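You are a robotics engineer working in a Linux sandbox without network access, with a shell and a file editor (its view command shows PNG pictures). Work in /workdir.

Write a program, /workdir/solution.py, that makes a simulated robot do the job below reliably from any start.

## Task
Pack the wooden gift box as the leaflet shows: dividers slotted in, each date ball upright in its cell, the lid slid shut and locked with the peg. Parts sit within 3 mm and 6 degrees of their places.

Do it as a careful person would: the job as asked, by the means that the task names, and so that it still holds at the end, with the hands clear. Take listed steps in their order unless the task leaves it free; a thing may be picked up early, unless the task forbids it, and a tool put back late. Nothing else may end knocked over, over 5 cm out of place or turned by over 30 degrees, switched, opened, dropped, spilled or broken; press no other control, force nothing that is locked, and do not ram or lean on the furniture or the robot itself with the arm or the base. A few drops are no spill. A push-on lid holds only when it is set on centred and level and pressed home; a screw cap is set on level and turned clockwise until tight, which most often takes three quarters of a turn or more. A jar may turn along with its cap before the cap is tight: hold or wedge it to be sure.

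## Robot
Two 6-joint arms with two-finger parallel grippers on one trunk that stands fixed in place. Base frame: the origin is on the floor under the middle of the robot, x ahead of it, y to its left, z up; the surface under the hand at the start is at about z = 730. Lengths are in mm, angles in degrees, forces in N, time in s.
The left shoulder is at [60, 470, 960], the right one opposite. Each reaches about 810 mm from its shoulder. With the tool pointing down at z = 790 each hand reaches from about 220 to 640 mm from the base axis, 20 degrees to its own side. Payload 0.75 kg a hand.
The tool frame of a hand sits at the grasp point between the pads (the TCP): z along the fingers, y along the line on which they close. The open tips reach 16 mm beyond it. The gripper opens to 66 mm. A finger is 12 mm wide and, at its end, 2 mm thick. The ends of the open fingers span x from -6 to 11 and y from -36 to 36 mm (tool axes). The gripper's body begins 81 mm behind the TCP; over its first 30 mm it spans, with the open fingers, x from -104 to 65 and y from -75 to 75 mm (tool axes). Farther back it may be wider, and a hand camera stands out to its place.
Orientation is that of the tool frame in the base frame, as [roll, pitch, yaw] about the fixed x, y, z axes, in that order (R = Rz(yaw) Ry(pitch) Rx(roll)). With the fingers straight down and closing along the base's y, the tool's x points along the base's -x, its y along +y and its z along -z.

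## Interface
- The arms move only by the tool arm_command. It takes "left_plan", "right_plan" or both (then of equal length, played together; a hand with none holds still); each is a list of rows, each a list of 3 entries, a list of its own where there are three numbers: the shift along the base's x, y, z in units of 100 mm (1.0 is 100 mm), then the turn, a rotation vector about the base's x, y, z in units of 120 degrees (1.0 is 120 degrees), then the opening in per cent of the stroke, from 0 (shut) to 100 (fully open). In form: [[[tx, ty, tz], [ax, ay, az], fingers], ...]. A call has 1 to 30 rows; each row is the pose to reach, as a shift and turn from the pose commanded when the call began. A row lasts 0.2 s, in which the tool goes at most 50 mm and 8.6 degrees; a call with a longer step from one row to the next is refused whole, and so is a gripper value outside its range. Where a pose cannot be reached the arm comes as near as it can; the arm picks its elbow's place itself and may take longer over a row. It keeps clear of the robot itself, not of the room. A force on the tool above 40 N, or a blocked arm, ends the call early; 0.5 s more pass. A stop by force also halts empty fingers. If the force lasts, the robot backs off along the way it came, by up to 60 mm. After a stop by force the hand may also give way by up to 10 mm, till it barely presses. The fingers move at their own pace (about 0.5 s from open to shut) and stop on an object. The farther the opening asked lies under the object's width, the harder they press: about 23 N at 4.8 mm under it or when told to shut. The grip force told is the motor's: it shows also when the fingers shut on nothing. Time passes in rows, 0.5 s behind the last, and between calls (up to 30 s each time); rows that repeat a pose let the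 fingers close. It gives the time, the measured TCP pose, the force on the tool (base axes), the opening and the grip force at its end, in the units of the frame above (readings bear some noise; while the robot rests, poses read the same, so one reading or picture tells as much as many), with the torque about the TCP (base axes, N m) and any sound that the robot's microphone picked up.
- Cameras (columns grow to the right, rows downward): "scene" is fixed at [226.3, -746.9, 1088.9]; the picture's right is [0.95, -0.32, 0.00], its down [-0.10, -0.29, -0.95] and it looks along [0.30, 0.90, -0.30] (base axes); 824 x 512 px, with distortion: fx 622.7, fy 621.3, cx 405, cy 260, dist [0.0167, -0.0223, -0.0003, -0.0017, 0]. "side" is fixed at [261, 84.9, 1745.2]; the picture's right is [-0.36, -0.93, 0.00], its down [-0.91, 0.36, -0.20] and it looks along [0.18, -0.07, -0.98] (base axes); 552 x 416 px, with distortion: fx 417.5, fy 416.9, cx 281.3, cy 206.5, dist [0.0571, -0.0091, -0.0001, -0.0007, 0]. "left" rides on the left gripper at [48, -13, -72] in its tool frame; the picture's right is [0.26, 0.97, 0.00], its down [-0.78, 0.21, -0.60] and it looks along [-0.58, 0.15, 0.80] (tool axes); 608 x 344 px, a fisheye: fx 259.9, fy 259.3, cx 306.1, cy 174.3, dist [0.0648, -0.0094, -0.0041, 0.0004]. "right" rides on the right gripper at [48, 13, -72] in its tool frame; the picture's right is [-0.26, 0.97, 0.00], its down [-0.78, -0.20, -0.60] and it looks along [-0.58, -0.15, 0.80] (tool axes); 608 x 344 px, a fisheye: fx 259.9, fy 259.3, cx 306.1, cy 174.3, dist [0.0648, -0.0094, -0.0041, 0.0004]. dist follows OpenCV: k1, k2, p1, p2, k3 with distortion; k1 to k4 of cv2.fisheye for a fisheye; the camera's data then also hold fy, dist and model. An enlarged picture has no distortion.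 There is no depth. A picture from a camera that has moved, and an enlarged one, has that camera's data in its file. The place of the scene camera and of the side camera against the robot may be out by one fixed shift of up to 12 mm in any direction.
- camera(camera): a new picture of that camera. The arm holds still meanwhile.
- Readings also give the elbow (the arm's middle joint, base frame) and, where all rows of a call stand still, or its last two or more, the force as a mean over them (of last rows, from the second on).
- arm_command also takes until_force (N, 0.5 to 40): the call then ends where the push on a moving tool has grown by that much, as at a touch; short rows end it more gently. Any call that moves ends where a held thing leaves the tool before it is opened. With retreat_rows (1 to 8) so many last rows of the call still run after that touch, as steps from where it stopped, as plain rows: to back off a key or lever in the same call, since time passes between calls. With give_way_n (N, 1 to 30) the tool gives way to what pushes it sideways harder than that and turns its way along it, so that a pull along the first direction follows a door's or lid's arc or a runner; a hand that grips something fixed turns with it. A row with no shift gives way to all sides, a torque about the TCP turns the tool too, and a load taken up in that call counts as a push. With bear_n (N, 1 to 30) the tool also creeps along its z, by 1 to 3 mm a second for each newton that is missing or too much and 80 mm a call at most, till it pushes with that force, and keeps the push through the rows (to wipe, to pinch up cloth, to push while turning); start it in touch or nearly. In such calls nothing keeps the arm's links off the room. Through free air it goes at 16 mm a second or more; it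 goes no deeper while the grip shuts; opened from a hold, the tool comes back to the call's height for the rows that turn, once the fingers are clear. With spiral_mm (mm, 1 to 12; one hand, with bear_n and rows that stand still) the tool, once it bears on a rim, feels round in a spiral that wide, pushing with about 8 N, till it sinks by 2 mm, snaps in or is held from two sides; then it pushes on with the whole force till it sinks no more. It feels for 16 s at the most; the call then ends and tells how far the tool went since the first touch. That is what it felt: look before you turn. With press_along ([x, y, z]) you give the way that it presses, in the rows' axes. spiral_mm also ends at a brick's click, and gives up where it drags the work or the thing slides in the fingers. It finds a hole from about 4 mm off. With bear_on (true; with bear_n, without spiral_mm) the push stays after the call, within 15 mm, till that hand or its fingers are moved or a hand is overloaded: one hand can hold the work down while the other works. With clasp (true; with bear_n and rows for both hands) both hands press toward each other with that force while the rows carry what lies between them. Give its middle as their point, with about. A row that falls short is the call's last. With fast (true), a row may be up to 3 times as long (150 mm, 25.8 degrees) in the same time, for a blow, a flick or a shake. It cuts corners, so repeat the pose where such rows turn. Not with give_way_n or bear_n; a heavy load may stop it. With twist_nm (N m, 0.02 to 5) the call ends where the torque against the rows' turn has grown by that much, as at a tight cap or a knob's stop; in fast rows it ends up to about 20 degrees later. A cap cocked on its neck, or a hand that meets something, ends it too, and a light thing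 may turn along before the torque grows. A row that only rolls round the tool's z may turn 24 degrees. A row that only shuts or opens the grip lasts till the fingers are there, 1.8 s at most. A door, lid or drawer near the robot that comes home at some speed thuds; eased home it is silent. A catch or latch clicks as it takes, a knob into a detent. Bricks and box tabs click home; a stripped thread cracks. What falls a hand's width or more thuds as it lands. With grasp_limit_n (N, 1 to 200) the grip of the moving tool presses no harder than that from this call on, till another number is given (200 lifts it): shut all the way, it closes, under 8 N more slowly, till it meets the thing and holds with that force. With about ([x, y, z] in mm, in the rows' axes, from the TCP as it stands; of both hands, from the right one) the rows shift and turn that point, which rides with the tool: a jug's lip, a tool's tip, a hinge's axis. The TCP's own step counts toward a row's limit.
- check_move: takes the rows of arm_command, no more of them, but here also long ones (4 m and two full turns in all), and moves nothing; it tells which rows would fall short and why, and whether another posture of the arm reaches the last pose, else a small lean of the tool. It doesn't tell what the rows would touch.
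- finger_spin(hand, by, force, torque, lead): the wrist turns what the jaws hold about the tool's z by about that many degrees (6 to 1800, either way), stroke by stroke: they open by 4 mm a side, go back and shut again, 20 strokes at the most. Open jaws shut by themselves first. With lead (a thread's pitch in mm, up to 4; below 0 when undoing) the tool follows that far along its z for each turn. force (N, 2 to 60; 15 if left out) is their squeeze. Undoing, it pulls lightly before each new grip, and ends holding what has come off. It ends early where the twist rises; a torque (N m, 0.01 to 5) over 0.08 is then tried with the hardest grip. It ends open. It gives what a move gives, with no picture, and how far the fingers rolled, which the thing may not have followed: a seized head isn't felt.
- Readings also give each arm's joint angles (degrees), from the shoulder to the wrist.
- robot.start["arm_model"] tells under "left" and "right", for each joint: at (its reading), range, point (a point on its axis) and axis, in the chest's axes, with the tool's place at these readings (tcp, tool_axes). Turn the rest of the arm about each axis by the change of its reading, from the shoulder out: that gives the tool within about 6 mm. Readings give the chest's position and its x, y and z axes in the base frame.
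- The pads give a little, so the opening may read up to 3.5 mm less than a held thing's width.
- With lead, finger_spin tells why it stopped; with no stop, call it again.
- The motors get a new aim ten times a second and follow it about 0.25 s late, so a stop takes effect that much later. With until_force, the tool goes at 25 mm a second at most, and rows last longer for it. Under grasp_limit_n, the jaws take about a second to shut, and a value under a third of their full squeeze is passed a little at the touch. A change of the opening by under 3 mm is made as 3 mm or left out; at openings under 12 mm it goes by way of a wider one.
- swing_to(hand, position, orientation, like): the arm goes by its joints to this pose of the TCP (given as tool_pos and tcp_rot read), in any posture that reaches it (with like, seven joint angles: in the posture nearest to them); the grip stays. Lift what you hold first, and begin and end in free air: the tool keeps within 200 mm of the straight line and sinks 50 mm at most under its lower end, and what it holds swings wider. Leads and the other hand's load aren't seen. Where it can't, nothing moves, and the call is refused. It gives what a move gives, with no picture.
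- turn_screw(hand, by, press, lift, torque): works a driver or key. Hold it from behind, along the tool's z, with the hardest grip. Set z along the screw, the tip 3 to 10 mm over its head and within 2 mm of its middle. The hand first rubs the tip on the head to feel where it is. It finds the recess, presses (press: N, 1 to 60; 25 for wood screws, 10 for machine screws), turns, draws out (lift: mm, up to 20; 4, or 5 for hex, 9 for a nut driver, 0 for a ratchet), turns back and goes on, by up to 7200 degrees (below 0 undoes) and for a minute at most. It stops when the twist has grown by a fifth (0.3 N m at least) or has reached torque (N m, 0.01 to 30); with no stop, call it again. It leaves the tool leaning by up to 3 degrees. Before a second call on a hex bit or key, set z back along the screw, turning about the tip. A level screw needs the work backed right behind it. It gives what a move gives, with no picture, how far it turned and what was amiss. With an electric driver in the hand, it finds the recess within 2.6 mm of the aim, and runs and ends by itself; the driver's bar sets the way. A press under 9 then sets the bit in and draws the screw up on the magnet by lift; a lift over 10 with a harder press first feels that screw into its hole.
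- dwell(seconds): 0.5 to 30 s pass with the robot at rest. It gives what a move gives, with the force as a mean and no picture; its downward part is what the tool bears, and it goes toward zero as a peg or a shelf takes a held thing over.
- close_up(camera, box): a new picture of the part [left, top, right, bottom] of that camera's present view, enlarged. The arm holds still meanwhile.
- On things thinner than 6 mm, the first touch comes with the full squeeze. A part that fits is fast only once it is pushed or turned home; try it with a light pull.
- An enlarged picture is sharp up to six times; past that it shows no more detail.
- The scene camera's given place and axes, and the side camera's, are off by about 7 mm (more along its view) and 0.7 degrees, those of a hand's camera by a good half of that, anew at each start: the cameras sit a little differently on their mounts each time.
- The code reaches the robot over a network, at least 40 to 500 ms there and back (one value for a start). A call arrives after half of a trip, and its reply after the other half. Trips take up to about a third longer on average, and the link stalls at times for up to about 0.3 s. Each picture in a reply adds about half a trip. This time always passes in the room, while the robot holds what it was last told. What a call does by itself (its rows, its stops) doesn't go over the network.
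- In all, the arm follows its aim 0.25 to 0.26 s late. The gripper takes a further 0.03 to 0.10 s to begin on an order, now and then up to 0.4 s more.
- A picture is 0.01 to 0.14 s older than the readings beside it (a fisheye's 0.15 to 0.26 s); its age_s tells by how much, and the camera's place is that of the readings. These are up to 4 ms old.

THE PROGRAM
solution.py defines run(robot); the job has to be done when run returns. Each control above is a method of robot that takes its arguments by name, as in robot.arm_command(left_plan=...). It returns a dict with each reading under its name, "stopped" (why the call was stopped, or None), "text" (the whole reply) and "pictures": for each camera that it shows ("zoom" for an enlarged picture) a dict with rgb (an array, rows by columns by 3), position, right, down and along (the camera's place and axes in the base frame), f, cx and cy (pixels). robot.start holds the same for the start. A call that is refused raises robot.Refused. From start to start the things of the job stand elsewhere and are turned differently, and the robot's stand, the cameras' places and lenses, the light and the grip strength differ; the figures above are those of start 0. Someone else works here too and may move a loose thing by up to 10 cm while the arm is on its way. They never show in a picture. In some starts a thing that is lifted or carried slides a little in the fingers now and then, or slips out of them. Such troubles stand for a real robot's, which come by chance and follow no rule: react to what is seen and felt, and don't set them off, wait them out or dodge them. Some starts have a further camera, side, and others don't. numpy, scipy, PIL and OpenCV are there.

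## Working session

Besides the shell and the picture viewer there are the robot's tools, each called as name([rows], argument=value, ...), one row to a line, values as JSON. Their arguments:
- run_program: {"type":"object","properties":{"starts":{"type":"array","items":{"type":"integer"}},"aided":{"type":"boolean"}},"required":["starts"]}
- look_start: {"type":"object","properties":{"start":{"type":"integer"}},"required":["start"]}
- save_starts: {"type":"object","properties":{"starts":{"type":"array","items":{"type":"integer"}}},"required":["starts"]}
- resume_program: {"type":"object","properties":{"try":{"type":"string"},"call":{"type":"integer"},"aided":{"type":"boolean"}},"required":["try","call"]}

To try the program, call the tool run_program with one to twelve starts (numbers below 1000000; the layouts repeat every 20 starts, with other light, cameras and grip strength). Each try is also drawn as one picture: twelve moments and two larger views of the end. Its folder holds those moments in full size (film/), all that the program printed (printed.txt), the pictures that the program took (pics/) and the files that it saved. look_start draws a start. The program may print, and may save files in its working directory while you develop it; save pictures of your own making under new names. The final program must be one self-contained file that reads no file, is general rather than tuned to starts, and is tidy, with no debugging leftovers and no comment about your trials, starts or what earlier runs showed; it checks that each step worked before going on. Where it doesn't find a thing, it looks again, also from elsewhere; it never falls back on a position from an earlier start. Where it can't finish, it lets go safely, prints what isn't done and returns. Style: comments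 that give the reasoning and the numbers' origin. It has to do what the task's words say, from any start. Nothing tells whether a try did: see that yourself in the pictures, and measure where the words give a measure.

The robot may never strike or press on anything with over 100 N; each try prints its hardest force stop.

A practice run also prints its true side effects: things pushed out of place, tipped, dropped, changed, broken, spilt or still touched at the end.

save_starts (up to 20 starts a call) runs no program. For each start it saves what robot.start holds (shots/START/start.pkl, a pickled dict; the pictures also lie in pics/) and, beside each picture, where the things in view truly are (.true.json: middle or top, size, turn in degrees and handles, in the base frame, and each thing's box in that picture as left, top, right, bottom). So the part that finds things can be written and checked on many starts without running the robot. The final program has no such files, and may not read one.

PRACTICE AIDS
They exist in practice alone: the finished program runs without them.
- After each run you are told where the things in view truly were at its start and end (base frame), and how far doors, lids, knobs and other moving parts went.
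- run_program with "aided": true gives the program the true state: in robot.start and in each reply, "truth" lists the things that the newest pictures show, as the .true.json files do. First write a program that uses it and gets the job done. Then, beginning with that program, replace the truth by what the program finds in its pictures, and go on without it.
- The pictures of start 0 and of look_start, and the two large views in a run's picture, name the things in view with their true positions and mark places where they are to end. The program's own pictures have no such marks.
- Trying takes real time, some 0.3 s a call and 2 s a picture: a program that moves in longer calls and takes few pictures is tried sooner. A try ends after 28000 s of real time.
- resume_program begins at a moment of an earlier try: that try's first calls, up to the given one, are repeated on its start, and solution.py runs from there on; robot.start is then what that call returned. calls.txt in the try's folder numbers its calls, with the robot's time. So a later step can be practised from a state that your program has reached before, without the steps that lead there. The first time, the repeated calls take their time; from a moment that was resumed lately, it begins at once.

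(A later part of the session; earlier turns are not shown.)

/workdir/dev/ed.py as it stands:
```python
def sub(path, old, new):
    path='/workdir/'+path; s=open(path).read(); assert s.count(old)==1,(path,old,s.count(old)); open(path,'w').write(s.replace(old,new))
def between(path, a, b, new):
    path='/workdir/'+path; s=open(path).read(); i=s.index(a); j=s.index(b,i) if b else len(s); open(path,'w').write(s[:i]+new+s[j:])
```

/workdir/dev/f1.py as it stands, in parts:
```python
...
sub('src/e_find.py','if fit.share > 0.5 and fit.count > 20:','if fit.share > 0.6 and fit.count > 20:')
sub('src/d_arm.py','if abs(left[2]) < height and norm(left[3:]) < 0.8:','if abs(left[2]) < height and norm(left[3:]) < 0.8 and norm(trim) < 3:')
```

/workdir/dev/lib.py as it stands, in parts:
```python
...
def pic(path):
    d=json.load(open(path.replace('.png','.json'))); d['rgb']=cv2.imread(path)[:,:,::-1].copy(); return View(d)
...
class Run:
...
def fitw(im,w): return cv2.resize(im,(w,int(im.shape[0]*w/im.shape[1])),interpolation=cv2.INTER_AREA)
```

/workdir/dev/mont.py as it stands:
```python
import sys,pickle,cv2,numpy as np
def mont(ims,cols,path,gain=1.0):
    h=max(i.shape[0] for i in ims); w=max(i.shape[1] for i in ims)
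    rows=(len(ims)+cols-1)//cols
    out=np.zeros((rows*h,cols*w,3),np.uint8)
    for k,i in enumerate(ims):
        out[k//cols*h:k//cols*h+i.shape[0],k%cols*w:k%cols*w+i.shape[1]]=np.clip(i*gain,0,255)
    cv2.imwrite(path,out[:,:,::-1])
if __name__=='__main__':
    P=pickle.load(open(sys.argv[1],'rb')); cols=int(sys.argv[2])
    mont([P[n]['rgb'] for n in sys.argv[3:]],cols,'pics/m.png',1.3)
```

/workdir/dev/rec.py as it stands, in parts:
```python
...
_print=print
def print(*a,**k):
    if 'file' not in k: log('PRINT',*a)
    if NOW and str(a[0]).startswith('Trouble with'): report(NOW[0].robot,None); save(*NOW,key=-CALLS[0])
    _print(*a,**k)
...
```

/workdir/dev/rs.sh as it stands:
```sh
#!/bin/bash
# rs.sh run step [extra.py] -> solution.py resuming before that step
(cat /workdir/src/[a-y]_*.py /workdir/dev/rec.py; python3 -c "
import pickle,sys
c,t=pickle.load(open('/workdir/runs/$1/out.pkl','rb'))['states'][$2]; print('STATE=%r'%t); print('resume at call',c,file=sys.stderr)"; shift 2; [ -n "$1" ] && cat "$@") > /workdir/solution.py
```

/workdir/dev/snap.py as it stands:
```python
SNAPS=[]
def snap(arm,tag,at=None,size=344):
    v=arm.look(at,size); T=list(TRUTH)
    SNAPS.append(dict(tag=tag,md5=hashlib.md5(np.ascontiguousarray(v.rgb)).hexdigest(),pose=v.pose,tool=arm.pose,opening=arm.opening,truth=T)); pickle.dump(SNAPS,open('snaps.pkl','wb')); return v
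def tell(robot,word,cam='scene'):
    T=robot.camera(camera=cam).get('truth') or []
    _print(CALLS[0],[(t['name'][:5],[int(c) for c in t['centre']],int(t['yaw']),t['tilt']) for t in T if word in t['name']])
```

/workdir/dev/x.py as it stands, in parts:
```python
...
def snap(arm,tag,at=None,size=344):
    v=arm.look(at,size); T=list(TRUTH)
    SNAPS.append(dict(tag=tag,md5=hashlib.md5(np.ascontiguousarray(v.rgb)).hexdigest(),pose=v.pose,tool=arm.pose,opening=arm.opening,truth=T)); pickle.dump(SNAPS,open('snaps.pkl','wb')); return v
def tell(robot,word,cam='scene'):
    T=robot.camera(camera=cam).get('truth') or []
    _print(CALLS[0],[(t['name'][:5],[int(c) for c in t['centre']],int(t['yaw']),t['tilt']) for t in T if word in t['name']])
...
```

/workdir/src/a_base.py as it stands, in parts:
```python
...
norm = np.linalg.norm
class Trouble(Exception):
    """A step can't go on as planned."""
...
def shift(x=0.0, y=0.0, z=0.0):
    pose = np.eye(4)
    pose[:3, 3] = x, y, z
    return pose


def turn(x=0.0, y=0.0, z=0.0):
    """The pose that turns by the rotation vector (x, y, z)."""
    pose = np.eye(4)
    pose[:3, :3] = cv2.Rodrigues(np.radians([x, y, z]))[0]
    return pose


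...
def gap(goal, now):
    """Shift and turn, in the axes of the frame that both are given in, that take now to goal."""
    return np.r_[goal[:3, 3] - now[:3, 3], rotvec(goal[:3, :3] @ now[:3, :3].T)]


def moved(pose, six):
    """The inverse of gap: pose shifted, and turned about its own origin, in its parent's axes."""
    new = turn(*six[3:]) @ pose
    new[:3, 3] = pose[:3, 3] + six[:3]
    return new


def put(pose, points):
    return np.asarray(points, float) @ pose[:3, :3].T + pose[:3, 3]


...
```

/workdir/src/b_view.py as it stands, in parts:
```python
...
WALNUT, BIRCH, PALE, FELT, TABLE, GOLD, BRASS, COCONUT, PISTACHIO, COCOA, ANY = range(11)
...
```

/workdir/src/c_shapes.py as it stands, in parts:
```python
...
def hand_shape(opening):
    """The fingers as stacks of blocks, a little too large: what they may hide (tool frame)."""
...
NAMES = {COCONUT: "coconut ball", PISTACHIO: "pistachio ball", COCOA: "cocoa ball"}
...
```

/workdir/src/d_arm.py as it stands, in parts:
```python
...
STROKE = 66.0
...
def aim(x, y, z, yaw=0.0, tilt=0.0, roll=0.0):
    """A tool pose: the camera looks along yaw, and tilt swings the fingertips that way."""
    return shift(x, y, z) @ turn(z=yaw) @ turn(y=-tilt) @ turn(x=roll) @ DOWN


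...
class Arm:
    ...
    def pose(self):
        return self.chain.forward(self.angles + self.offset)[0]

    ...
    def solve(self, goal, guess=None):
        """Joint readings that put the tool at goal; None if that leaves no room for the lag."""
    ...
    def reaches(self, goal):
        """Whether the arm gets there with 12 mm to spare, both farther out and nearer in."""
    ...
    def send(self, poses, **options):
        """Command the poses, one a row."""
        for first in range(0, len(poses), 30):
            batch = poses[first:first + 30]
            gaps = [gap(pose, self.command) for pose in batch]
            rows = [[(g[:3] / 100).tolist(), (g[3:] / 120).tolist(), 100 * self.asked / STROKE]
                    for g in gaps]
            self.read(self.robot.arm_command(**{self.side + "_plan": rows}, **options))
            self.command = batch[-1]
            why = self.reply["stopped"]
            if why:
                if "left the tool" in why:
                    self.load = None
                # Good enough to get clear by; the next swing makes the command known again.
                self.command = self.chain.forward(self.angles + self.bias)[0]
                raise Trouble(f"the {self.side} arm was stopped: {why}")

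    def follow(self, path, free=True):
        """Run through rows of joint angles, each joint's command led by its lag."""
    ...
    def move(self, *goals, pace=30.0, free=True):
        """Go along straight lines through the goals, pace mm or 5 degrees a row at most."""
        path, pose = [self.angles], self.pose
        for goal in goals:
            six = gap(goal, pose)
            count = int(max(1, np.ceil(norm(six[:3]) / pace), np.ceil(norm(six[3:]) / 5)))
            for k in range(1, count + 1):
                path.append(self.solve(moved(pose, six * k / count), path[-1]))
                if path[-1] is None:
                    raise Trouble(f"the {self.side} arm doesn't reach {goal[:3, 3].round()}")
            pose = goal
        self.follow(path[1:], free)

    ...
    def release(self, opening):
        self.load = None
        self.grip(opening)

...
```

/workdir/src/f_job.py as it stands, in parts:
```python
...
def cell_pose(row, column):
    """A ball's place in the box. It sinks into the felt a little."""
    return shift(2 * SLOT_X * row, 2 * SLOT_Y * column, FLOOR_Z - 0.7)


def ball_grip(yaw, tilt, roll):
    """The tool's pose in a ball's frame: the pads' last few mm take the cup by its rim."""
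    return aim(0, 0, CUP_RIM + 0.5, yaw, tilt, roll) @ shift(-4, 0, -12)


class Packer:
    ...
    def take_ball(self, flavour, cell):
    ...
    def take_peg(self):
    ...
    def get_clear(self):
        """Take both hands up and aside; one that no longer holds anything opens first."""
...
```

resume_program(try="024_start10", call=34, aided=true)

```text
start 10: the program ran to its end; ended at 294 s after 174 calls; force stops 0; side effects: none; picture: runs/025_start10/film.png
truly, at the start (base frame, mm): wooden gift box middle [537.0, 31.0, 757.0], turned -93.0 degrees; long divider middle [408.0, 307.0, 752.0], turned -89.0 degrees; short divider middle [344.0, 306.0, 752.0], turned -89.0 degrees; long divider middle [440.0, 307.0, 752.0], turned -89.0 degrees; short divider middle [376.0, 306.0, 752.0], turned -89.0 degrees; coconut date ball middle [450.0, -133.0, 756.0], turned -92.0 degrees; coconut date ball middle [448.0, -203.0, 756.0], turned -92.0 degrees; coconut date ball middle [446.0, -273.0, 756.0], turned -92.0 degrees; pistachio date ball middle [525.0, -136.0, 756.0], turned -92.0 degrees; pistachio date ball middle [523.0, -206.0, 756.0], turned -92.0 degrees; pistachio date ball middle [521.0, -276.0, 756.0], turned -92.0 degrees; cocoa date ball middle [600.0, -138.0, 756.0], turned -92.0 degrees; cocoa date ball middle [598.0, -208.0, 756.0], turned -92.0 degrees; cocoa date ball middle [596.0, -278.0, 756.0], turned -92.0 degrees; sliding window lid middle [559.0, 309.0, 757.0], turned -89.0 degrees; brass peg middle [380.0, -286.0, 760.0], turned -92.0 degrees
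truly, at the end (base frame, mm): wooden gift box middle [372.0, 33.0, 757.0], turned -90.0 degrees; long divider middle [407.0, 307.0, 752.0], turned -89.0 degrees; short divider middle [344.0, 300.0, 750.0], turned -80.0 degrees; long divider middle [425.0, 308.0, 750.0], turned -90.0 degrees; short divider middle [375.0, 306.0, 752.0], turned -89.0 degrees; coconut date ball middle [450.0, -133.0, 756.0], turned -92.0 degrees; coconut date ball middle [448.0, -203.0, 756.0], turned -92.0 degrees; coconut date ball middle [448.0, -272.0, 756.0], turned -91.0 degrees; pistachio date ball middle [525.0, -136.0, 756.0], turned -92.0 degrees; pistachio date ball middle [523.0, -206.0, 756.0], turned -92.0 degrees; pistachio date ball middle [520.0, -275.0, 756.0], turned -92.0 degrees; cocoa date ball middle [600.0, -138.0, 756.0], turned -92.0 degrees; cocoa date ball middle [598.0, -208.0, 756.0], turned -92.0 degrees; cocoa date ball middle [597.0, -278.0, 756.0], turned -87.0 degrees; sliding window lid middle [558.0, 309.0, 757.0], turned -89.0 degrees; brass peg middle [380.0, -286.0, 760.0], turned -91.0 degrees
51 [('long ', [407, 307, 752], -89, 7), ('short', [344, 306, 752], -89, 0), ('long ', [440, 307, 752], -89, 0), ('short', [376, 306, 752], -89, 0)]
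69 [('long ', [407, 307, 752], -89, 7), ('short', [348, 306, 761], -89, 0), ('long ', [440, 307, 752], -89, 0), ('short', [376, 306, 752], -89, 0)]
89 [('long ', [407, 307, 752], -89, 6), ('short', [348, 306, 761], -90, 0), ('long ', [425, 308, 750], -90, 90), ('short', [375, 306, 752], -89, 0)]
108 [('long ', [407, 307, 752], -89, 6), ('short', [344, 300, 750], -80, 90), ('long ', [425, 308, 750], -90, 90), ('short', [375, 306, 752], -89, 0)]
(1, 1) [ 449.4 -271.3  800. ] [ 448.4 -273.3  740.8]
125 []
(0, 0) [ 451.1 -271.9  800. ] [ 448.8 -272.5  741.3]
137 []
(-1, 1) [ 524.1 -275.4  796.5] [ 522.6 -275.6  741.3]
148 []
(0, -1) [ 523.9 -275.   798.2] [ 523.7 -275.2  741.6]
162 []
(1, -1) [ 599.5 -277.6  795.2] [ 597.9 -277.8  740.6]
174 []
(-1, 0) [ 601.  -278.5  795.7] [ 599.9 -277.5  741. ]
187 []
203 [('brass', [380, -286, 760], -91, 1)]
```

```bash
cd /workdir/dev && cat >> lib.py <<'E'
def snaps(name):
    R=Run(name); out=[]
    for d in pickle.load(open(R.dir+'/snaps.pkl','rb')):
        v=pic(R.index[d['md5']]); v.pose=d['pose']; v.tool=d['tool']; v.hands=[(hand_shape(d['opening']),d['tool'])]; v.truth=d['truth']; v.tag=d['tag']; out.append(v)
    return out
E
python3 - <<'E'
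from lib import *
S=snaps('025_start10'); mont([fitw(np.clip(v.rgb*1.2,0,255).astype(np.uint8),400) for v in (S[3],S[5],S[7])],3,'/workdir/pics/m.png')
E
```

```text
(no output)
```

View /workdir/pics/m.png

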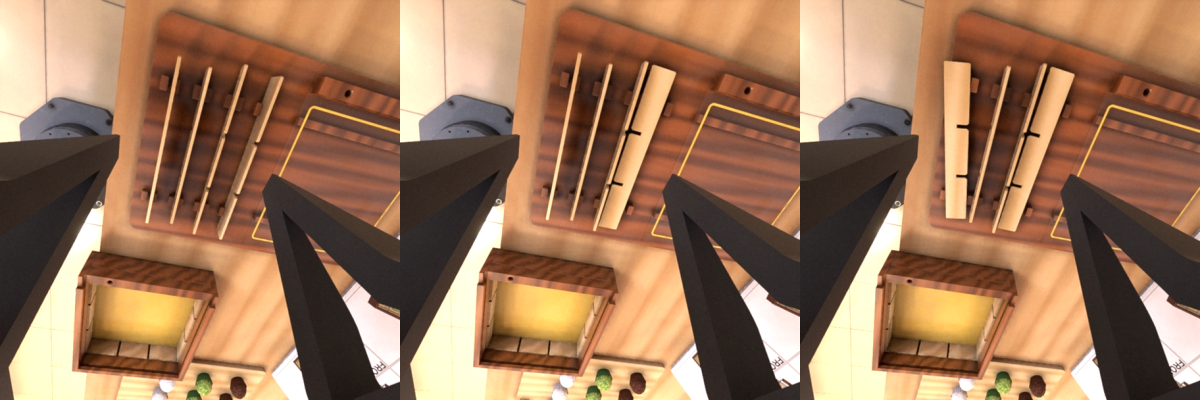

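```bash
cd /workdir/dev && cat > e11.py <<'E'
def exp(robot,job):
    arm=job.right; _print(arm.chain.range.round().tolist(), job.left.chain.range.round().tolist())
    real=job.cell_grips
    for fl,yaw,t in ((COCONUT,20,70),(PISTACHIO,-10,60),(COCOA,40,75),(COCONUT,-20,85),(PISTACHIO,60,85)):
        try:
            job.cell_grips=lambda a,c: iter([ball_grip(0,-28,0)])
            f=globals()['facing']; globals()['facing']=lambda a,p,g: shift(*p[:3,3])@turn(z=yaw) if a.reaches(shift(*p[:3,3])@turn(z=yaw)@g) else None
            if fl==COCOA:
                job.cell_grips=lambda a,c: iter([ball_grip(0,25,0)]); t=-50
            job.take_ball(fl,cell_pose(0,0)); globals()['facing']=f
            arm.move(shift(z=8)@arm.pose@turn(y=-t)); arm.release(44); arm.asked=STROKE
            p=arm.source[:3,3]; arm.move(aim(p[0]-10,p[1],850,10)); snap(arm,'ball',p+(0,0,17),200); tell(robot,NAMES[fl],'right')
        except Trouble as e: _print(e); job.get_clear()
    globals()['facing']=f
    for x in (450,520): arm.move(aim(x,-215,895,10)); snap(arm,'survey')
    job.take_peg(); arm.move(shift(4,5,-10)@arm.pose); arm.release(22); tell(robot,'peg')
    arm.asked=STROKE; arm.move(aim(370, -300, 890, 10)); snap(arm,'peg')
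E
cat snap.py e11.py > x.py; ./rs.sh 024_start10 2 x.py
```

```text
resume at call 34
```

resume_program(try="024_start10", call=34, aided=true)

```text
start 10: the program ran to its end; ended at 89 s after 18 calls; force stops 0; side effects: none; picture: runs/026_start10/film.png
truly, at the start (base frame, mm): wooden gift box middle [537.0, 31.0, 757.0], turned -93.0 degrees; long divider middle [408.0, 307.0, 752.0], turned -89.0 degrees; short divider middle [344.0, 306.0, 752.0], turned -89.0 degrees; long divider middle [440.0, 307.0, 752.0], turned -89.0 degrees; short divider middle [376.0, 306.0, 752.0], turned -89.0 degrees; coconut date ball middle [450.0, -133.0, 756.0], turned -92.0 degrees; coconut date ball middle [448.0, -203.0, 756.0], turned -92.0 degrees; coconut date ball middle [446.0, -273.0, 756.0], turned -92.0 degrees; pistachio date ball middle [525.0, -136.0, 756.0], turned -92.0 degrees; pistachio date ball middle [523.0, -206.0, 756.0], turned -92.0 degrees; pistachio date ball middle [521.0, -276.0, 756.0], turned -92.0 degrees; cocoa date ball middle [600.0, -138.0, 756.0], turned -92.0 degrees; cocoa date ball middle [598.0, -208.0, 756.0], turned -92.0 degrees; cocoa date ball middle [596.0, -278.0, 756.0], turned -92.0 degrees; sliding window lid middle [559.0, 309.0, 757.0], turned -89.0 degrees; brass peg middle [380.0, -286.0, 760.0], turned -92.0 degrees
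truly, at the end (base frame, mm): wooden gift box middle [372.0, 33.0, 757.0], turned -90.0 degrees; long divider middle [408.0, 307.0, 752.0], turned -89.0 degrees; short divider middle [344.0, 306.0, 752.0], turned -89.0 degrees; long divider middle [440.0, 307.0, 752.0], turned -89.0 degrees; short divider middle [376.0, 306.0, 752.0], turned -89.0 degrees; coconut date ball middle [450.0, -133.0, 756.0], turned -92.0 degrees; coconut date ball middle [448.0, -203.0, 756.0], turned -92.0 degrees; coconut date ball middle [403.0, -251.0, 757.0], turned -141.0 degrees; pistachio date ball middle [525.0, -136.0, 756.0], turned -92.0 degrees; pistachio date ball middle [523.0, -206.0, 756.0], turned -92.0 degrees; pistachio date ball middle [521.0, -276.0, 756.0], turned -92.0 degrees; cocoa date ball middle [600.0, -138.0, 756.0], turned -92.0 degrees; cocoa date ball middle [598.0, -208.0, 756.0], turned -92.0 degrees; cocoa date ball middle [596.0, -278.0, 756.0], turned -92.0 degrees; sliding window lid middle [559.0, 309.0, 757.0], turned -89.0 degrees; brass peg middle [380.0, -286.0, 760.0], turned -92.0 degrees
[[-175.0, 175.0], [-104.0, 70.0], [2.0, 178.0], [-175.0, 175.0], [-105.0, 126.0], [-175.0, 175.0]] [[-175.0, 175.0], [-104.0, 70.0], [2.0, 178.0], [-175.0, 175.0], [-105.0, 126.0], [-175.0, 175.0]]
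Traceback (most recent call last):
  File "solution.py", line 1612, in g
    CALLS[0]+=1; r=f(**k); CLOCK[0]=r.get('clock',CLOCK[0])
                   ~^^^^^
Refused: row 1 steps farther than a row can; nothing moved
```

```bash
cd /workdir && tail -12 runs/026_start10/log.txt | cut -c1-160; tail -6 runs/026_start10/calls.txt
```

```text
40   move r move<settle [ 457.4 -269.3  770.8] by 1.6 miss [2.1 0.5 0.9] F [ 9.1  5.2 -1.6]
41   move r move<settle [ 457.4 -269.3  770.8] by 2.4 miss [-0.7  0.5 -1.3] F [10.4  4.  -3.1]
42   move r move<settle [ 457.4 -269.3  770.8] by 1.6 miss [ 0.  -0.1 -0.4] F [10.9  5.  -2.8]
43 #6 take<take_ball coconut_ball 0.59 51 [-0.2 -0.  -2.  -0.  -0.   0. ] @ [ 448.6 -272.6  745. ]
44 grip right 0 -> 32.2 4.3
45   move r move<rise [ 456.8 -269.6  828.6] by 58.0 miss [-0.6 -0.1 -2.5] F [ 8.1  4.2 -3.3]
46 #7 take_ball<<module> coconut_ball 0.49 31 [-0.   0.6 -1.1 -0.  -0.  -0. ] @ [ 447.6 -272.3  799.5]
46 #8 take_ball<<module> coconut_ball 0.59 37 [-0.2 -0.  -2.8 -0.   0.   0. ] @ [ 447.6 -272.9  797.8]
47   move r move<<module> [ 456.3 -269.8  834.1] by 8.0 miss [1.7 1.4 4.7] F [ 7.6  4.9 -3.9]
48 grip right 44 -> 44.2 0.1
52 TRUTHS [('wooden gift box', [372.0, 33.0, 757.0], -90.0, 0), ('long divider', [408.0, 307.0, 752.0], -89.0, 0), ('short divider', [344.0, 306.0, 752.0], -89.
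52 RESULT box [372.0, 33.0] 0.0 coco+1-3 25.0,13.5,4 | coco+1-4 23.0,2.5,4 | coco+1-5 -22.0,13.5,5 T71 | coco+4-3 16.0,8.5,4 | coco+4-4 14.0,-2.5,4 | coco+4-5 1
46 81.6 s close_up
47 85.7 s arm_command
48 87.8 s arm_command
49 88.1 s camera
50 88.3 s camera
51 88.6 s camera
```

```bash
cd /workdir/dev && python3 - <<'E'
from lib import *
M=pickle.load(open('/workdir/runs/026_start10/out.pkl','rb'))['moves']
for m in M[-2:]: print(m[1],m[2][-1],m[5],m[3],m[4])
E
```

```text
[26.66 53.32 65.87 -0.12 89.78  7.91] [26.66 47.5  65.16 -0.11 96.29  8.21] [26.68 47.94 64.97 -0.11 96.46  7.97] [ 0.05 -1.12 -0.42 -0.    0.33 -0.09] [0.11 0.77 0.26 0.14 0.13 0.11]
[26.68 47.94 64.97 -0.11 96.46  7.97] [  30.56   16.61  128.9  -138.42    9.37  146.02] [ 30.49  15.95 126.02 -84.24   6.51  92.17] [ 0.05 -1.31 -0.33 -0.    0.25  0.01] [0.11 0.83 0.23 0.14 0.1  0.14]
```

```bash
cd /workdir/dev && python3 - <<'E'
from ed import *
sub('src/a_base.py','''def put(pose, points):''','''def line(start, goal, pace, turning):
    """Poses along the straight way to goal, at most pace mm and turning degrees apart."""
    six = gap(goal, start)
    count = int(np.ceil(max(1, norm(six[:3]) / pace, norm(six[3:]) / turning)))
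    return [moved(start, six * k / count) for k in range(1, count + 1)]


def put(pose, points):''')
sub('src/d_arm.py','''        """Command the poses, one a row."""
''','''        """Command the poses, one a row; steps near a row's limit (50 mm, 8.6 degrees) are split."""
        poses = [part for step in zip([self.command] + poses, poses) for part in line(*step, 45, 8)]
''')
between('src/d_arm.py','        path, pose = [self.angles], self.pose','        self.follow(path[1:], free)','''        path = [self.angles]
        for start, goal in zip((self.pose,) + goals, goals):
            for pose in line(start, goal, pace, 5):
                path.append(self.solve(pose, path[-1]))
                if path[-1] is None:
                    raise Trouble(f"the {self.side} arm doesn't reach {goal[:3, 3].round()}")
''')
E
sed -i 's/((COCONUT,20,70),(PISTACHIO,-10,60),(COCOA,40,75),(COCONUT,-20,85),(PISTACHIO,60,85))/((COCONUT,20,55),(PISTACHIO,-10,52),(COCOA,40,55),(COCONUT,-20,50),(PISTACHIO,60,55))/; s/shift(z=8)@arm.pose/shift(z=-20)@arm.pose/; s/_print(arm.chain.range.round().tolist(), job.left.chain.range.round().tolist())//' e11.py; cat snap.py e11.py > x.py; ./rs.sh 024_start10 2 x.py
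```

```text
resume at call 34
```

resume_program(try="024_start10", call=34, aided=true)

```text
start 10: the program ran to its end; ended at 206 s after 98 calls; force stops 0; side effects: none; picture: runs/027_start10/film.png
truly, at the start (base frame, mm): wooden gift box middle [537.0, 31.0, 757.0], turned -93.0 degrees; long divider middle [408.0, 307.0, 752.0], turned -89.0 degrees; short divider middle [344.0, 306.0, 752.0], turned -89.0 degrees; long divider middle [440.0, 307.0, 752.0], turned -89.0 degrees; short divider middle [376.0, 306.0, 752.0], turned -89.0 degrees; coconut date ball middle [450.0, -133.0, 756.0], turned -92.0 degrees; coconut date ball middle [448.0, -203.0, 756.0], turned -92.0 degrees; coconut date ball middle [446.0, -273.0, 756.0], turned -92.0 degrees; pistachio date ball middle [525.0, -136.0, 756.0], turned -92.0 degrees; pistachio date ball middle [523.0, -206.0, 756.0], turned -92.0 degrees; pistachio date ball middle [521.0, -276.0, 756.0], turned -92.0 degrees; cocoa date ball middle [600.0, -138.0, 756.0], turned -92.0 degrees; cocoa date ball middle [598.0, -208.0, 756.0], turned -92.0 degrees; cocoa date ball middle [596.0, -278.0, 756.0], turned -92.0 degrees; sliding window lid middle [559.0, 309.0, 757.0], turned -89.0 degrees; brass peg middle [380.0, -286.0, 760.0], turned -92.0 degrees
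truly, at the end (base frame, mm): wooden gift box middle [372.0, 33.0, 757.0], turned -90.0 degrees; long divider middle [408.0, 307.0, 752.0], turned -89.0 degrees; short divider middle [344.0, 306.0, 752.0], turned -89.0 degrees; long divider middle [440.0, 307.0, 752.0], turned -89.0 degrees; short divider middle [376.0, 306.0, 752.0], turned -89.0 degrees; coconut date ball middle [450.0, -133.0, 756.0], turned -92.0 degrees; coconut date ball middle [455.0, -204.0, 757.0], turned -103.0 degrees; coconut date ball middle [463.0, -275.0, 757.0], turned -79.0 degrees; pistachio date ball middle [525.0, -135.0, 756.0], turned -92.0 degrees; pistachio date ball middle [523.0, -205.0, 756.0], turned -92.0 degrees; pistachio date ball middle [521.0, -275.0, 756.0], turned -92.0 degrees; cocoa date ball middle [600.0, -138.0, 756.0], turned -92.0 degrees; cocoa date ball middle [598.0, -208.0, 756.0], turned -92.0 degrees; cocoa date ball middle [299.0, -234.0, 747.0], turned -134.0 degrees; sliding window lid middle [559.0, 309.0, 757.0], turned -89.0 degrees; brass peg middle [386.0, -280.0, 772.0], turned -92.0 degrees
50 []
no pistachio ball is to be seen
the right arm doesn't reach [ 597. -279.  803.]
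94 []
no pistachio ball is to be seen
127 [('brass', [386, -280, 772], -92, 0)]
```

```bash
cd /workdir && wc -l src/*.py && cat src/a_base.py src/b_view.py
```

```text
   78 src/a_base.py
  319 src/b_view.py
  136 src/c_shapes.py
  246 src/d_arm.py
  131 src/e_find.py
  694 src/f_job.py
   13 src/z_run.py
 1617 total
import itertools
from functools import partial

import cv2
import numpy as np
from scipy.ndimage import gaussian_filter1d
from scipy.optimize import least_squares
from scipy.spatial.transform import Rotation

inv = np.linalg.inv
norm = np.linalg.norm


class Trouble(Exception):
    """A step can't go on as planned."""


# ---------------------------------------------------------------- poses (4 x 4, mm and degrees)

def shift(x=0.0, y=0.0, z=0.0):
    pose = np.eye(4)
    pose[:3, 3] = x, y, z
    return pose


def turn(x=0.0, y=0.0, z=0.0):
    """The pose that turns by the rotation vector (x, y, z)."""
    pose = np.eye(4)
    pose[:3, :3] = cv2.Rodrigues(np.radians([x, y, z]))[0]
    return pose


def step_pose(six):
    return shift(*six[:3]) @ turn(*six[3:])


def rotvec(pose):
    return Rotation.from_matrix(pose[:3, :3]).as_rotvec(degrees=True)


def gap(goal, now):
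    """Shift and turn, in the axes of the frame that both are given in, that take now to goal."""
    return np.r_[goal[:3, 3] - now[:3, 3], rotvec(goal[:3, :3] @ now[:3, :3].T)]


def moved(pose, six):
    """The inverse of gap: pose shifted, and turned about its own origin, in its parent's axes."""
    new = turn(*six[3:]) @ pose
    new[:3, 3] = pose[:3, 3] + six[:3]
    return new


def line(start, goal, pace, turning):
    """Poses along the straight way to goal, at most pace mm and turning degrees apart."""
    six = gap(goal, start)
    count = int(np.ceil(max(1, norm(six[:3]) / pace, norm(six[3:]) / turning)))
    return [moved(start, six * k / count) for k in range(1, count + 1)]


def put(pose, points):
    return np.asarray(points, float) @ pose[:3, :3].T + pose[:3, 3]


def heading(pose):
    return np.degrees(np.arctan2(pose[1, 0], pose[0, 0]))


def lean(pose):
    return np.degrees(np.arccos(np.clip(pose[2, 2], -1, 1)))


def upright(pose, z=None):
    """The level pose with the same place and heading, at height z if that is given."""
    return shift(pose[0, 3], pose[1, 3], pose[2, 3] if z is None else z) @ turn(z=heading(pose))


def unit(vectors):
    return vectors / np.maximum(norm(vectors, axis=-1, keepdims=True), 1e-9)


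# ---------------------------------------------------------------- pictures

class View:
    """A picture with its lens. pose is the camera's place as the robot reads it."""

    def __init__(self, picture):
        self.rgb = picture["rgb"]
        self.height, self.width = self.rgb.shape[:2]
        self.focal = np.array([picture["f"], picture.get("fy", picture["f"])])
        self.fisheye = picture.get("model") == "fisheye"
        # A fisheye's centre counts from the corner of the first pixel, not from its middle.
        self.centre = np.array([picture["cx"], picture["cy"]]) - 0.5 * self.fisheye
        self.dist = np.asarray(picture.get("dist", np.zeros(5)), float)
        self.pose = shift(*picture["position"])
        axes = np.array([picture["right"], picture["down"], picture["along"]]).T
        self.pose[:3, :3] = Rotation.from_matrix(axes).as_matrix()
        smooth = cv2.GaussianBlur(self.rgb.astype(np.float32), (0, 0), 0.6)
        self.colour = smooth + 8  # the 8 keeps the noise of dark pixels out of the ratios
        # All wood is reddish; the robot and the fisheye's corners are broad, dark and grey.
        smooth = cv2.GaussianBlur(smooth, (0, 0), 1.2)
        grey = (smooth[..., 0] < 1.25 * smooth[..., 2] + 4) & (smooth.max(2) < 90)
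        grey = cv2.morphologyEx(grey.astype(np.uint8), cv2.MORPH_OPEN, np.ones((7, 7), np.uint8))
        self.blind = cv2.dilate(grey, np.ones((7, 7), np.uint8))
        self.hands = []  # (shape, pose) of the fingers that may stand in the way

    def pixels(self, points):
        """Where points, given in the camera's frame, fall in the picture."""
        k = self.dist
        if self.fisheye:
            radius = np.maximum(np.hypot(points[..., 0], points[..., 1]), 1e-9)
            angle = np.arctan2(radius, points[..., 2])
            a2 = np.minimum(angle, 1.5) ** 2
            bent = angle * (1 + a2 * (k[0] + a2 * (k[1] + a2 * (k[2] + a2 * k[3]))))
            return points[..., :2] * (bent / radius)[..., None] * self.focal + self.centre
        x, y = np.moveaxis(points[..., :2] / np.maximum(points[..., 2:], 1e-3), -1, 0)
        r2 = np.minimum(x * x + y * y, 2.0)
        gain = 1 + r2 * (k[0] + r2 * k[1])
        flat = np.stack([x * gain + 2 * k[2] * x * y + k[3] * (r2 + 2 * x * x),
                         y * gain + 2 * k[3] * x * y + k[2] * (r2 + 2 * y * y)], -1)
        return flat * self.focal + self.centre

    def rays(self, pixels):
        """Unit rays in the camera's frame through the pixels."""
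        pixels = np.asarray(pixels, float)
        flat = (pixels - self.centre) / self.focal
        for _ in range(8):
            if self.fisheye:
                angle = norm(flat, axis=-1, keepdims=True)
                rays = np.concatenate([flat * np.sinc(angle / np.pi), np.cos(angle)], -1)
            else:
                rays = unit(np.concatenate([flat, np.ones_like(flat[..., :1])], -1))
            flat = flat + (pixels - self.pixels(rays)) / self.focal
        return rays

    def sample(self, image, pixels):
        """Bilinear look-up at an (n, m, 2) array of pixels."""
        return cv2.remap(image, pixels.astype(np.float32), None, cv2.INTER_LINEAR,
                         borderMode=cv2.BORDER_REPLICATE)

    def usable(self, pixels):
        """Which pixels lie in the picture and not on the robot."""
        col, row = np.moveaxis(np.rint(np.clip(pixels, -9, 1e4)).astype(int), -1, 0)
        inside = (col > 1) & (row > 1) & (col < self.width - 2) & (row < self.height - 2)
        return inside & (self.blind[row * inside, col * inside] == 0)

    def map(self, z, middle, half, step=1.0):
        """The picture laid on the level plane at z: colours, usable cells, and the cells' places."""
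        ticks = np.arange(-half, half + 0.1, step)
        places = np.stack(np.meshgrid(middle[0] + ticks, middle[1] + ticks, [z], indexing="ij"), -1)[:, :, 0]
        pixels = self.pixels(put(inv(self.pose), places))
        return self.sample(self.colour, pixels), self.usable(pixels), places

    def on_plane(self, pixels, z):
        """Where the rays through the pixels meet the level plane at z."""
        rays = self.rays(pixels) @ self.pose[:3, :3].T
        return self.pose[:3, 3] + rays * (z - self.pose[2, 3]) / np.minimum(rays[..., 2:], -1e-3)

    def fit(self, shape, prior, doubt, others=(), enough=0.75):
        """The pose of a shape near prior; doubt: the prior's standard errors in its own axes."""
        back = inv(self.pose)
        others = [(other, back @ place) for other, place in list(others) + self.hands]
        fit = fit_shape(self, shape, back @ prior, doubt, others, enough)
        fit.pose = self.pose @ fit.pose
        return fit

    def locate(self, shape, guess, doubt, others=(), wider=3.0):
        """The pose of a thing that should be near guess. A poor fit is tried again more widely."""
        fit = self.fit(shape, guess, doubt, others)
        if fit.share < shape.least + 0.22:
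            wide = self.fit(shape, guess, np.multiply(wider, doubt), others)
            if wide.share > fit.share + 0.1 and wide.count > fit.count:
                fit = wide
        if not shape.shown_by(fit):
            raise Trouble(f"the {shape.name} isn't seen where it should be")
        return fit.pose


# Rough colours of the materials; only their ratios count. ANY stands for a look that isn't known.
# PALE is birch that faces up inside the box, where it gets more light than the sides do.
WALNUT, BIRCH, PALE, FELT, TABLE, GOLD, BRASS, COCONUT, PISTACHIO, COCOA, ANY = range(11)
COLOURS = np.log(np.array([(92, 48, 32), (150, 114, 74), (225, 175, 118), (160, 122, 45), (165, 112, 72),
                           (190, 145, 55), (125, 82, 20), (185, 167, 150), (100, 108, 48),
                           (60, 34, 24), (1, 1, 1)]) + 8.0)
# Shading moves all three channels alike by about 0.2; grain and tint move each by about 0.06.
SCATTER = inv(0.2 ** 2 * np.ones((3, 3)) + 0.06 ** 2 * np.eye(3))


class Shape:
    """A thing as blocks (x range, y range, z range, material) in its own frame, before a ground.

    It counts as seen where the share least of its expected edge points is found, and fewest of them.
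    """

    def __init__(self, name, blocks, ground=TABLE, spacing=3.0, least=0.5, fewest=30):
        self.name, self.least, self.fewest = name, least, fewest
        spans = np.sort(np.array([block[:3] for block in blocks], float), axis=2)
        self.low, self.high = spans[..., 0], spans[..., 1]
        self.material = np.array([block[3] for block in blocks] + [ground])
        points, along = [], []
        for span, material in zip(spans, self.material):
            for axis in range(3 if material != ANY else 0):
                count = int(np.ceil(np.ptp(span[axis]) / spacing))
                ticks = span[axis, 0] + np.ptp(span[axis]) * (np.arange(count) + 0.5) / count
                ranges = [ticks if other == axis else span[other] for other in range(3)]
                points += list(itertools.product(*ranges))
                along += [np.eye(3)[axis]] * (4 * count)
        self.points, self.along = np.array(points), np.array(along)

    def shown_by(self, fit):
        return fit.share >= self.least and fit.count >= self.fewest

    def cast(self, eye, rays):
        """The material that each ray from eye meets first, and how far off (own frame)."""
        rays = np.where(np.abs(rays) < 1e-9, 1e-9, rays).astype(np.float32)
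        enter, leave = 0.0, np.inf
        for axis in range(3):
            a = (self.low[:, axis] - eye[axis]).astype(np.float32) / rays[:, axis, None]
            b = (self.high[:, axis] - eye[axis]).astype(np.float32) / rays[:, axis, None]
            enter, leave = np.maximum(enter, np.minimum(a, b)), np.minimum(leave, np.maximum(a, b))
        reach = np.c_[np.where(enter < leave, enter, np.inf), np.full(len(rays), 1e5)]
        return self.material[reach.argmin(1)], reach.min(1)

    def edges(self, view, pose, others=()):
        """Points of the edges that part two materials in the view.

        Gives the points, their pixels, the normals there and the colour step along each normal.
        others holds (shape, pose) of things around; all poses are in the camera's frame.
        """
        keep = view.usable(view.pixels(put(pose, self.points)))
        points, along = self.points[keep], self.along[keep]
        eye = inv(pose)[:3, 3]
        rays, distance = unit(points - eye), norm(points - eye, axis=1)
        across = unit(np.cross(rays, along))
        # Rays just beside an edge, and 1.5 pixels off, tell what is seen on its two sides.
        beside = np.vstack([unit(rays + across * k / view.focal[0]) for k in (0.3, -0.3, 1.5, -1.5)])
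        material, reach = self.cast(eye, beside)
        for shape, place in others:
            link = inv(place) @ pose
            theirs, their_reach = shape.cast(inv(place)[:3, 3], beside @ link[:3, :3].T)
            material = np.where(their_reach < reach, theirs, material)
            reach = np.minimum(reach, their_reach)
        plus, minus, far_plus, far_minus = material.reshape(4, -1)
        keep = (plus != minus) & (plus == far_plus) & (minus == far_minus)
        keep &= (plus != ANY) & (minus != ANY) & (reach.reshape(4, -1)[:2].min(0) > distance - 2)
        keep &= np.abs((rays * along).sum(1)) < 0.97
        points, along, across = points[keep], along[keep], across[keep]
        pixels = view.pixels(put(pose, points))
        normals = unit(view.pixels(put(pose, points + 0.1 * along)) - pixels)[:, ::-1] * (1, -1)
        aside = view.pixels(put(pose, points + 0.1 * across)) - pixels
        normals *= np.sign((normals * aside).sum(1))[:, None]
        return points, pixels, normals, COLOURS[plus[keep]] - COLOURS[minus[keep]]


class Round(Shape):
    """A turned thing of one material: convex parts, each given as (height, radius) circles."""

    def __init__(self, name, parts, material, ground=BIRCH, least=0.5):
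        blocks = [((-r, r), (-r, r), (part[0][0], part[-1][0]), ANY)
                  for part in parts for r in [max(radius for _, radius in part)]]
        super().__init__(name, blocks, ground, least=least, fewest=9)
        self.own, self.ground = material, ground
        angles = np.radians(np.arange(0, 360, 4))
        self.parts = [np.array([(r * np.cos(a), r * np.sin(a), z) for z, r in part for a in angles])
                      for part in parts]

    def edges(self, view, pose, others=()):
        """As for blocks, but the edges are the outline, which changes with the view."""
        rims, outlines = [], []
        for part in self.parts:
            flat = put(pose, part)
            flat = flat[:, :2] / np.maximum(flat[:, 2:], 1)
            corners = part[cv2.convexHull(flat.astype(np.float32), returnPoints=False)[:, 0]]
            corners = np.vstack([corners, corners[:1]])
            outline = view.pixels(put(pose, corners))
            run = np.r_[0, np.cumsum(norm(np.diff(outline, axis=0), axis=1))]
            ticks = np.linspace(0, run[-1], 70, endpoint=False)
            rims.append(np.array([np.interp(ticks, run, c) for c in corners.T]).T)
            outlines.append(outline.astype(np.float32))
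        points = np.vstack(rims)
        pixels = view.pixels(put(pose, points)).reshape(len(rims), -1, 2)
        normals = unit(np.roll(pixels, -1, 1) - np.roll(pixels, 1, 1))[..., ::-1] * (1, -1)
        pixels, normals = pixels.reshape(-1, 2), normals.reshape(-1, 2)
        beyond = pixels + 1.5 * normals
        keep = view.usable(pixels)
        for outline in outlines:
            keep &= np.array([cv2.pointPolygonTest(outline, tuple(p), False) < 0 for p in beyond.tolist()])
        behind, reach = np.full(len(points), self.ground), np.full(len(points), 1e5)
        for shape, place in others:
            theirs, their_reach = shape.cast(inv(place)[:3, 3], view.rays(beyond) @ place[:3, :3])
            behind, reach = np.where(their_reach < reach, theirs, behind), np.minimum(reach, their_reach)
        keep &= (behind != ANY) & (reach > norm(put(pose, points), axis=1) - 2)
        return points[keep], pixels[keep], normals[keep], COLOURS[behind[keep]] - COLOURS[self.own]


def edge_profiles(view, pixels, normals, steps, reach):
    """How well the colour step at each half pixel along each normal matches the expected one."""
    ticks = np.arange(-2 * reach - 2, 2 * reach + 3) / 2
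    lines = pixels[:, None] + normals[:, None] * ticks[:, None]
    tangents = (normals[:, ::-1] * (1, -1))[:, None]
    colour = sum(view.sample(view.colour, lines + k * tangents) for k in (-1.2, 0, 1.2)) / 3
    # Ratios are the same under any exposure or tint. A logarithm would draw a blurred edge toward
    # its dark side, so the short profiles that place an edge are divided by their mean instead.
    colour = colour / colour.mean(1, keepdims=True) if reach < 5 else np.log(colour)
    weights = steps @ SCATTER
    level = np.einsum("nmc,nc->nm", colour, weights / (weights * steps).sum(1, keepdims=True))
    return (level[:, 4:] - level[:, :-4]) * view.usable(lines[:, 2:-2])


def pixel_slopes(view, pose, points, pixels, normals):
    """Pixels that each edge point moves along its normal for a mm or degree of the pose."""
    return np.array([((view.pixels(put(pose @ step_pose(0.01 * e), points)) - pixels)
                      * normals).sum(1) / 0.01 for e in np.eye(6)]).T


class Fit:
    """A fitted pose; share: the part of the expected edges found; spread: its standard errors."""

    def __init__(self, pose, share=0.0, count=0, spread=np.full(6, np.inf)):
        self.pose, self.share, self.count, self.spread = pose, share, count, spread


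def better(*fits):
    """The fit that finds the most edges while missing the fewest."""
    return max(fits, key=lambda fit: fit.count * fit.share)


def search_pose(view, shape, pose, doubt, others, rng):
    """Cross-entropy search for the pose that lays the most edges on matching colour steps."""
    points, pixels, normals, steps = shape.edges(view, pose, others)
    if len(points) < 12:
        return pose
    pick = rng.permutation(len(points))[:400]
    points, pixels, normals, steps = points[pick], pixels[pick], normals[pick], steps[pick]
    slopes = pixel_slopes(view, pose, points, pixels, normals)
    reach = int(np.clip(3 * np.median(norm(slopes * doubt, axis=1)), 5, 70))
    match = np.tanh(2.5 * np.maximum(edge_profiles(view, pixels, normals, steps, reach) - 0.08, 0))
    match[:, [0, -1]] = 0
    mean, root = np.zeros(6), np.diag(doubt)
    for _ in range(14):
        blur = np.clip(0.35 * np.median(norm(slopes @ root, axis=1)), 0.5, 8)
        soft = gaussian_filter1d(match, 2 * blur, axis=1, mode="constant") * np.sqrt(blur)
        tries = mean + rng.standard_normal((700, 6)) @ root.T
        index = np.clip(np.rint(2 * (tries @ slopes.T + reach)).astype(int), 0, 4 * reach)
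        score = soft[np.arange(len(points)), index].mean(1) - 0.002 * ((tries / doubt) ** 2).sum(1)
        best = tries[np.argsort(-score)[:45]]
        spread = 0.75 * np.cov(best.T) + 0.25 * root @ root.T
        mean, root = best.mean(0), np.linalg.cholesky(spread + 1e-12 * np.eye(6))
    return pose @ step_pose(mean)


def edge_offsets(view, pixels, normals, steps, reach):
    """Sub-pixel offset of the matching step near each edge point, and whether there is one."""
    match = edge_profiles(view, pixels, normals, steps, reach)
    ticks = np.arange(-2 * reach, 2 * reach + 1) / 2
    peak = (match * np.exp(-(ticks / reach) ** 2))[:, 1:-1].argmax(1) + 1
    rows = np.arange(len(match))
    for _ in range(2):
        peak = np.clip(peak + np.sign(match[rows, peak + 1] - match[rows, peak]).clip(0)
                       - np.sign(match[rows, peak - 1] - match[rows, peak]).clip(0),
                       1, len(ticks) - 2).astype(int)
    left, top, right = (match[rows, peak + k] for k in (-1, 0, 1))
    fine = 0.25 * (left - right) / np.minimum(left - 2 * top + right, -1e-6)
    return ticks[peak] + np.clip(fine, -0.5, 0.5), (top > 0.14) & (top >= np.maximum(left, right))


def polish_pose(view, shape, pose, prior, doubt, others):
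    """Robust least squares on the sub-pixel edges, held loosely to the prior pose."""
    for reach in (4, 3, 2):
        points, pixels, normals, steps = shape.edges(view, pose, others)
        if len(points) < 12:
            return Fit(pose)
        offsets, found = edge_offsets(view, pixels, normals, steps, reach)
        slopes = pixel_slopes(view, pose, points, pixels, normals)
        link = inv(pose) @ prior
        back, six = np.r_[link[:3, 3], rotvec(link)], np.zeros(6)
        for _ in range(6):
            # Neighbouring edge points err alike, so each counts as if it were good to 1 pixel.
            weights = found / (1 + ((offsets - slopes @ six) / (0.25 * reach)) ** 2)
            normal = slopes.T @ (slopes * weights[:, None]) + np.diag(doubt ** -2.0)
            six = np.linalg.solve(normal, slopes.T @ (weights * offsets) + back / doubt ** 2)
        pose = pose @ step_pose(six)
    good = found & (np.abs(offsets - slopes @ six) < 1.0)
    return Fit(pose, good.mean(), int(good.sum()), np.sqrt(np.diag(inv(normal))))


def fit_shape(view, shape, prior, doubt, others=(), enough=0.7):
    """Search, then polish, with new random tries until enough of the edges are found."""
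    doubt = np.array(doubt, float)
    best = Fit(prior)
    for seed in range(4):
        rng = np.random.default_rng(seed)
        pose = search_pose(view, shape, prior, doubt, others, rng)
        pose = search_pose(view, shape, pose, 0.35 * doubt, others, rng)
        best = better(best, polish_pose(view, shape, pose, prior, doubt, others))
        if best.share >= enough:
            break
    return best
```

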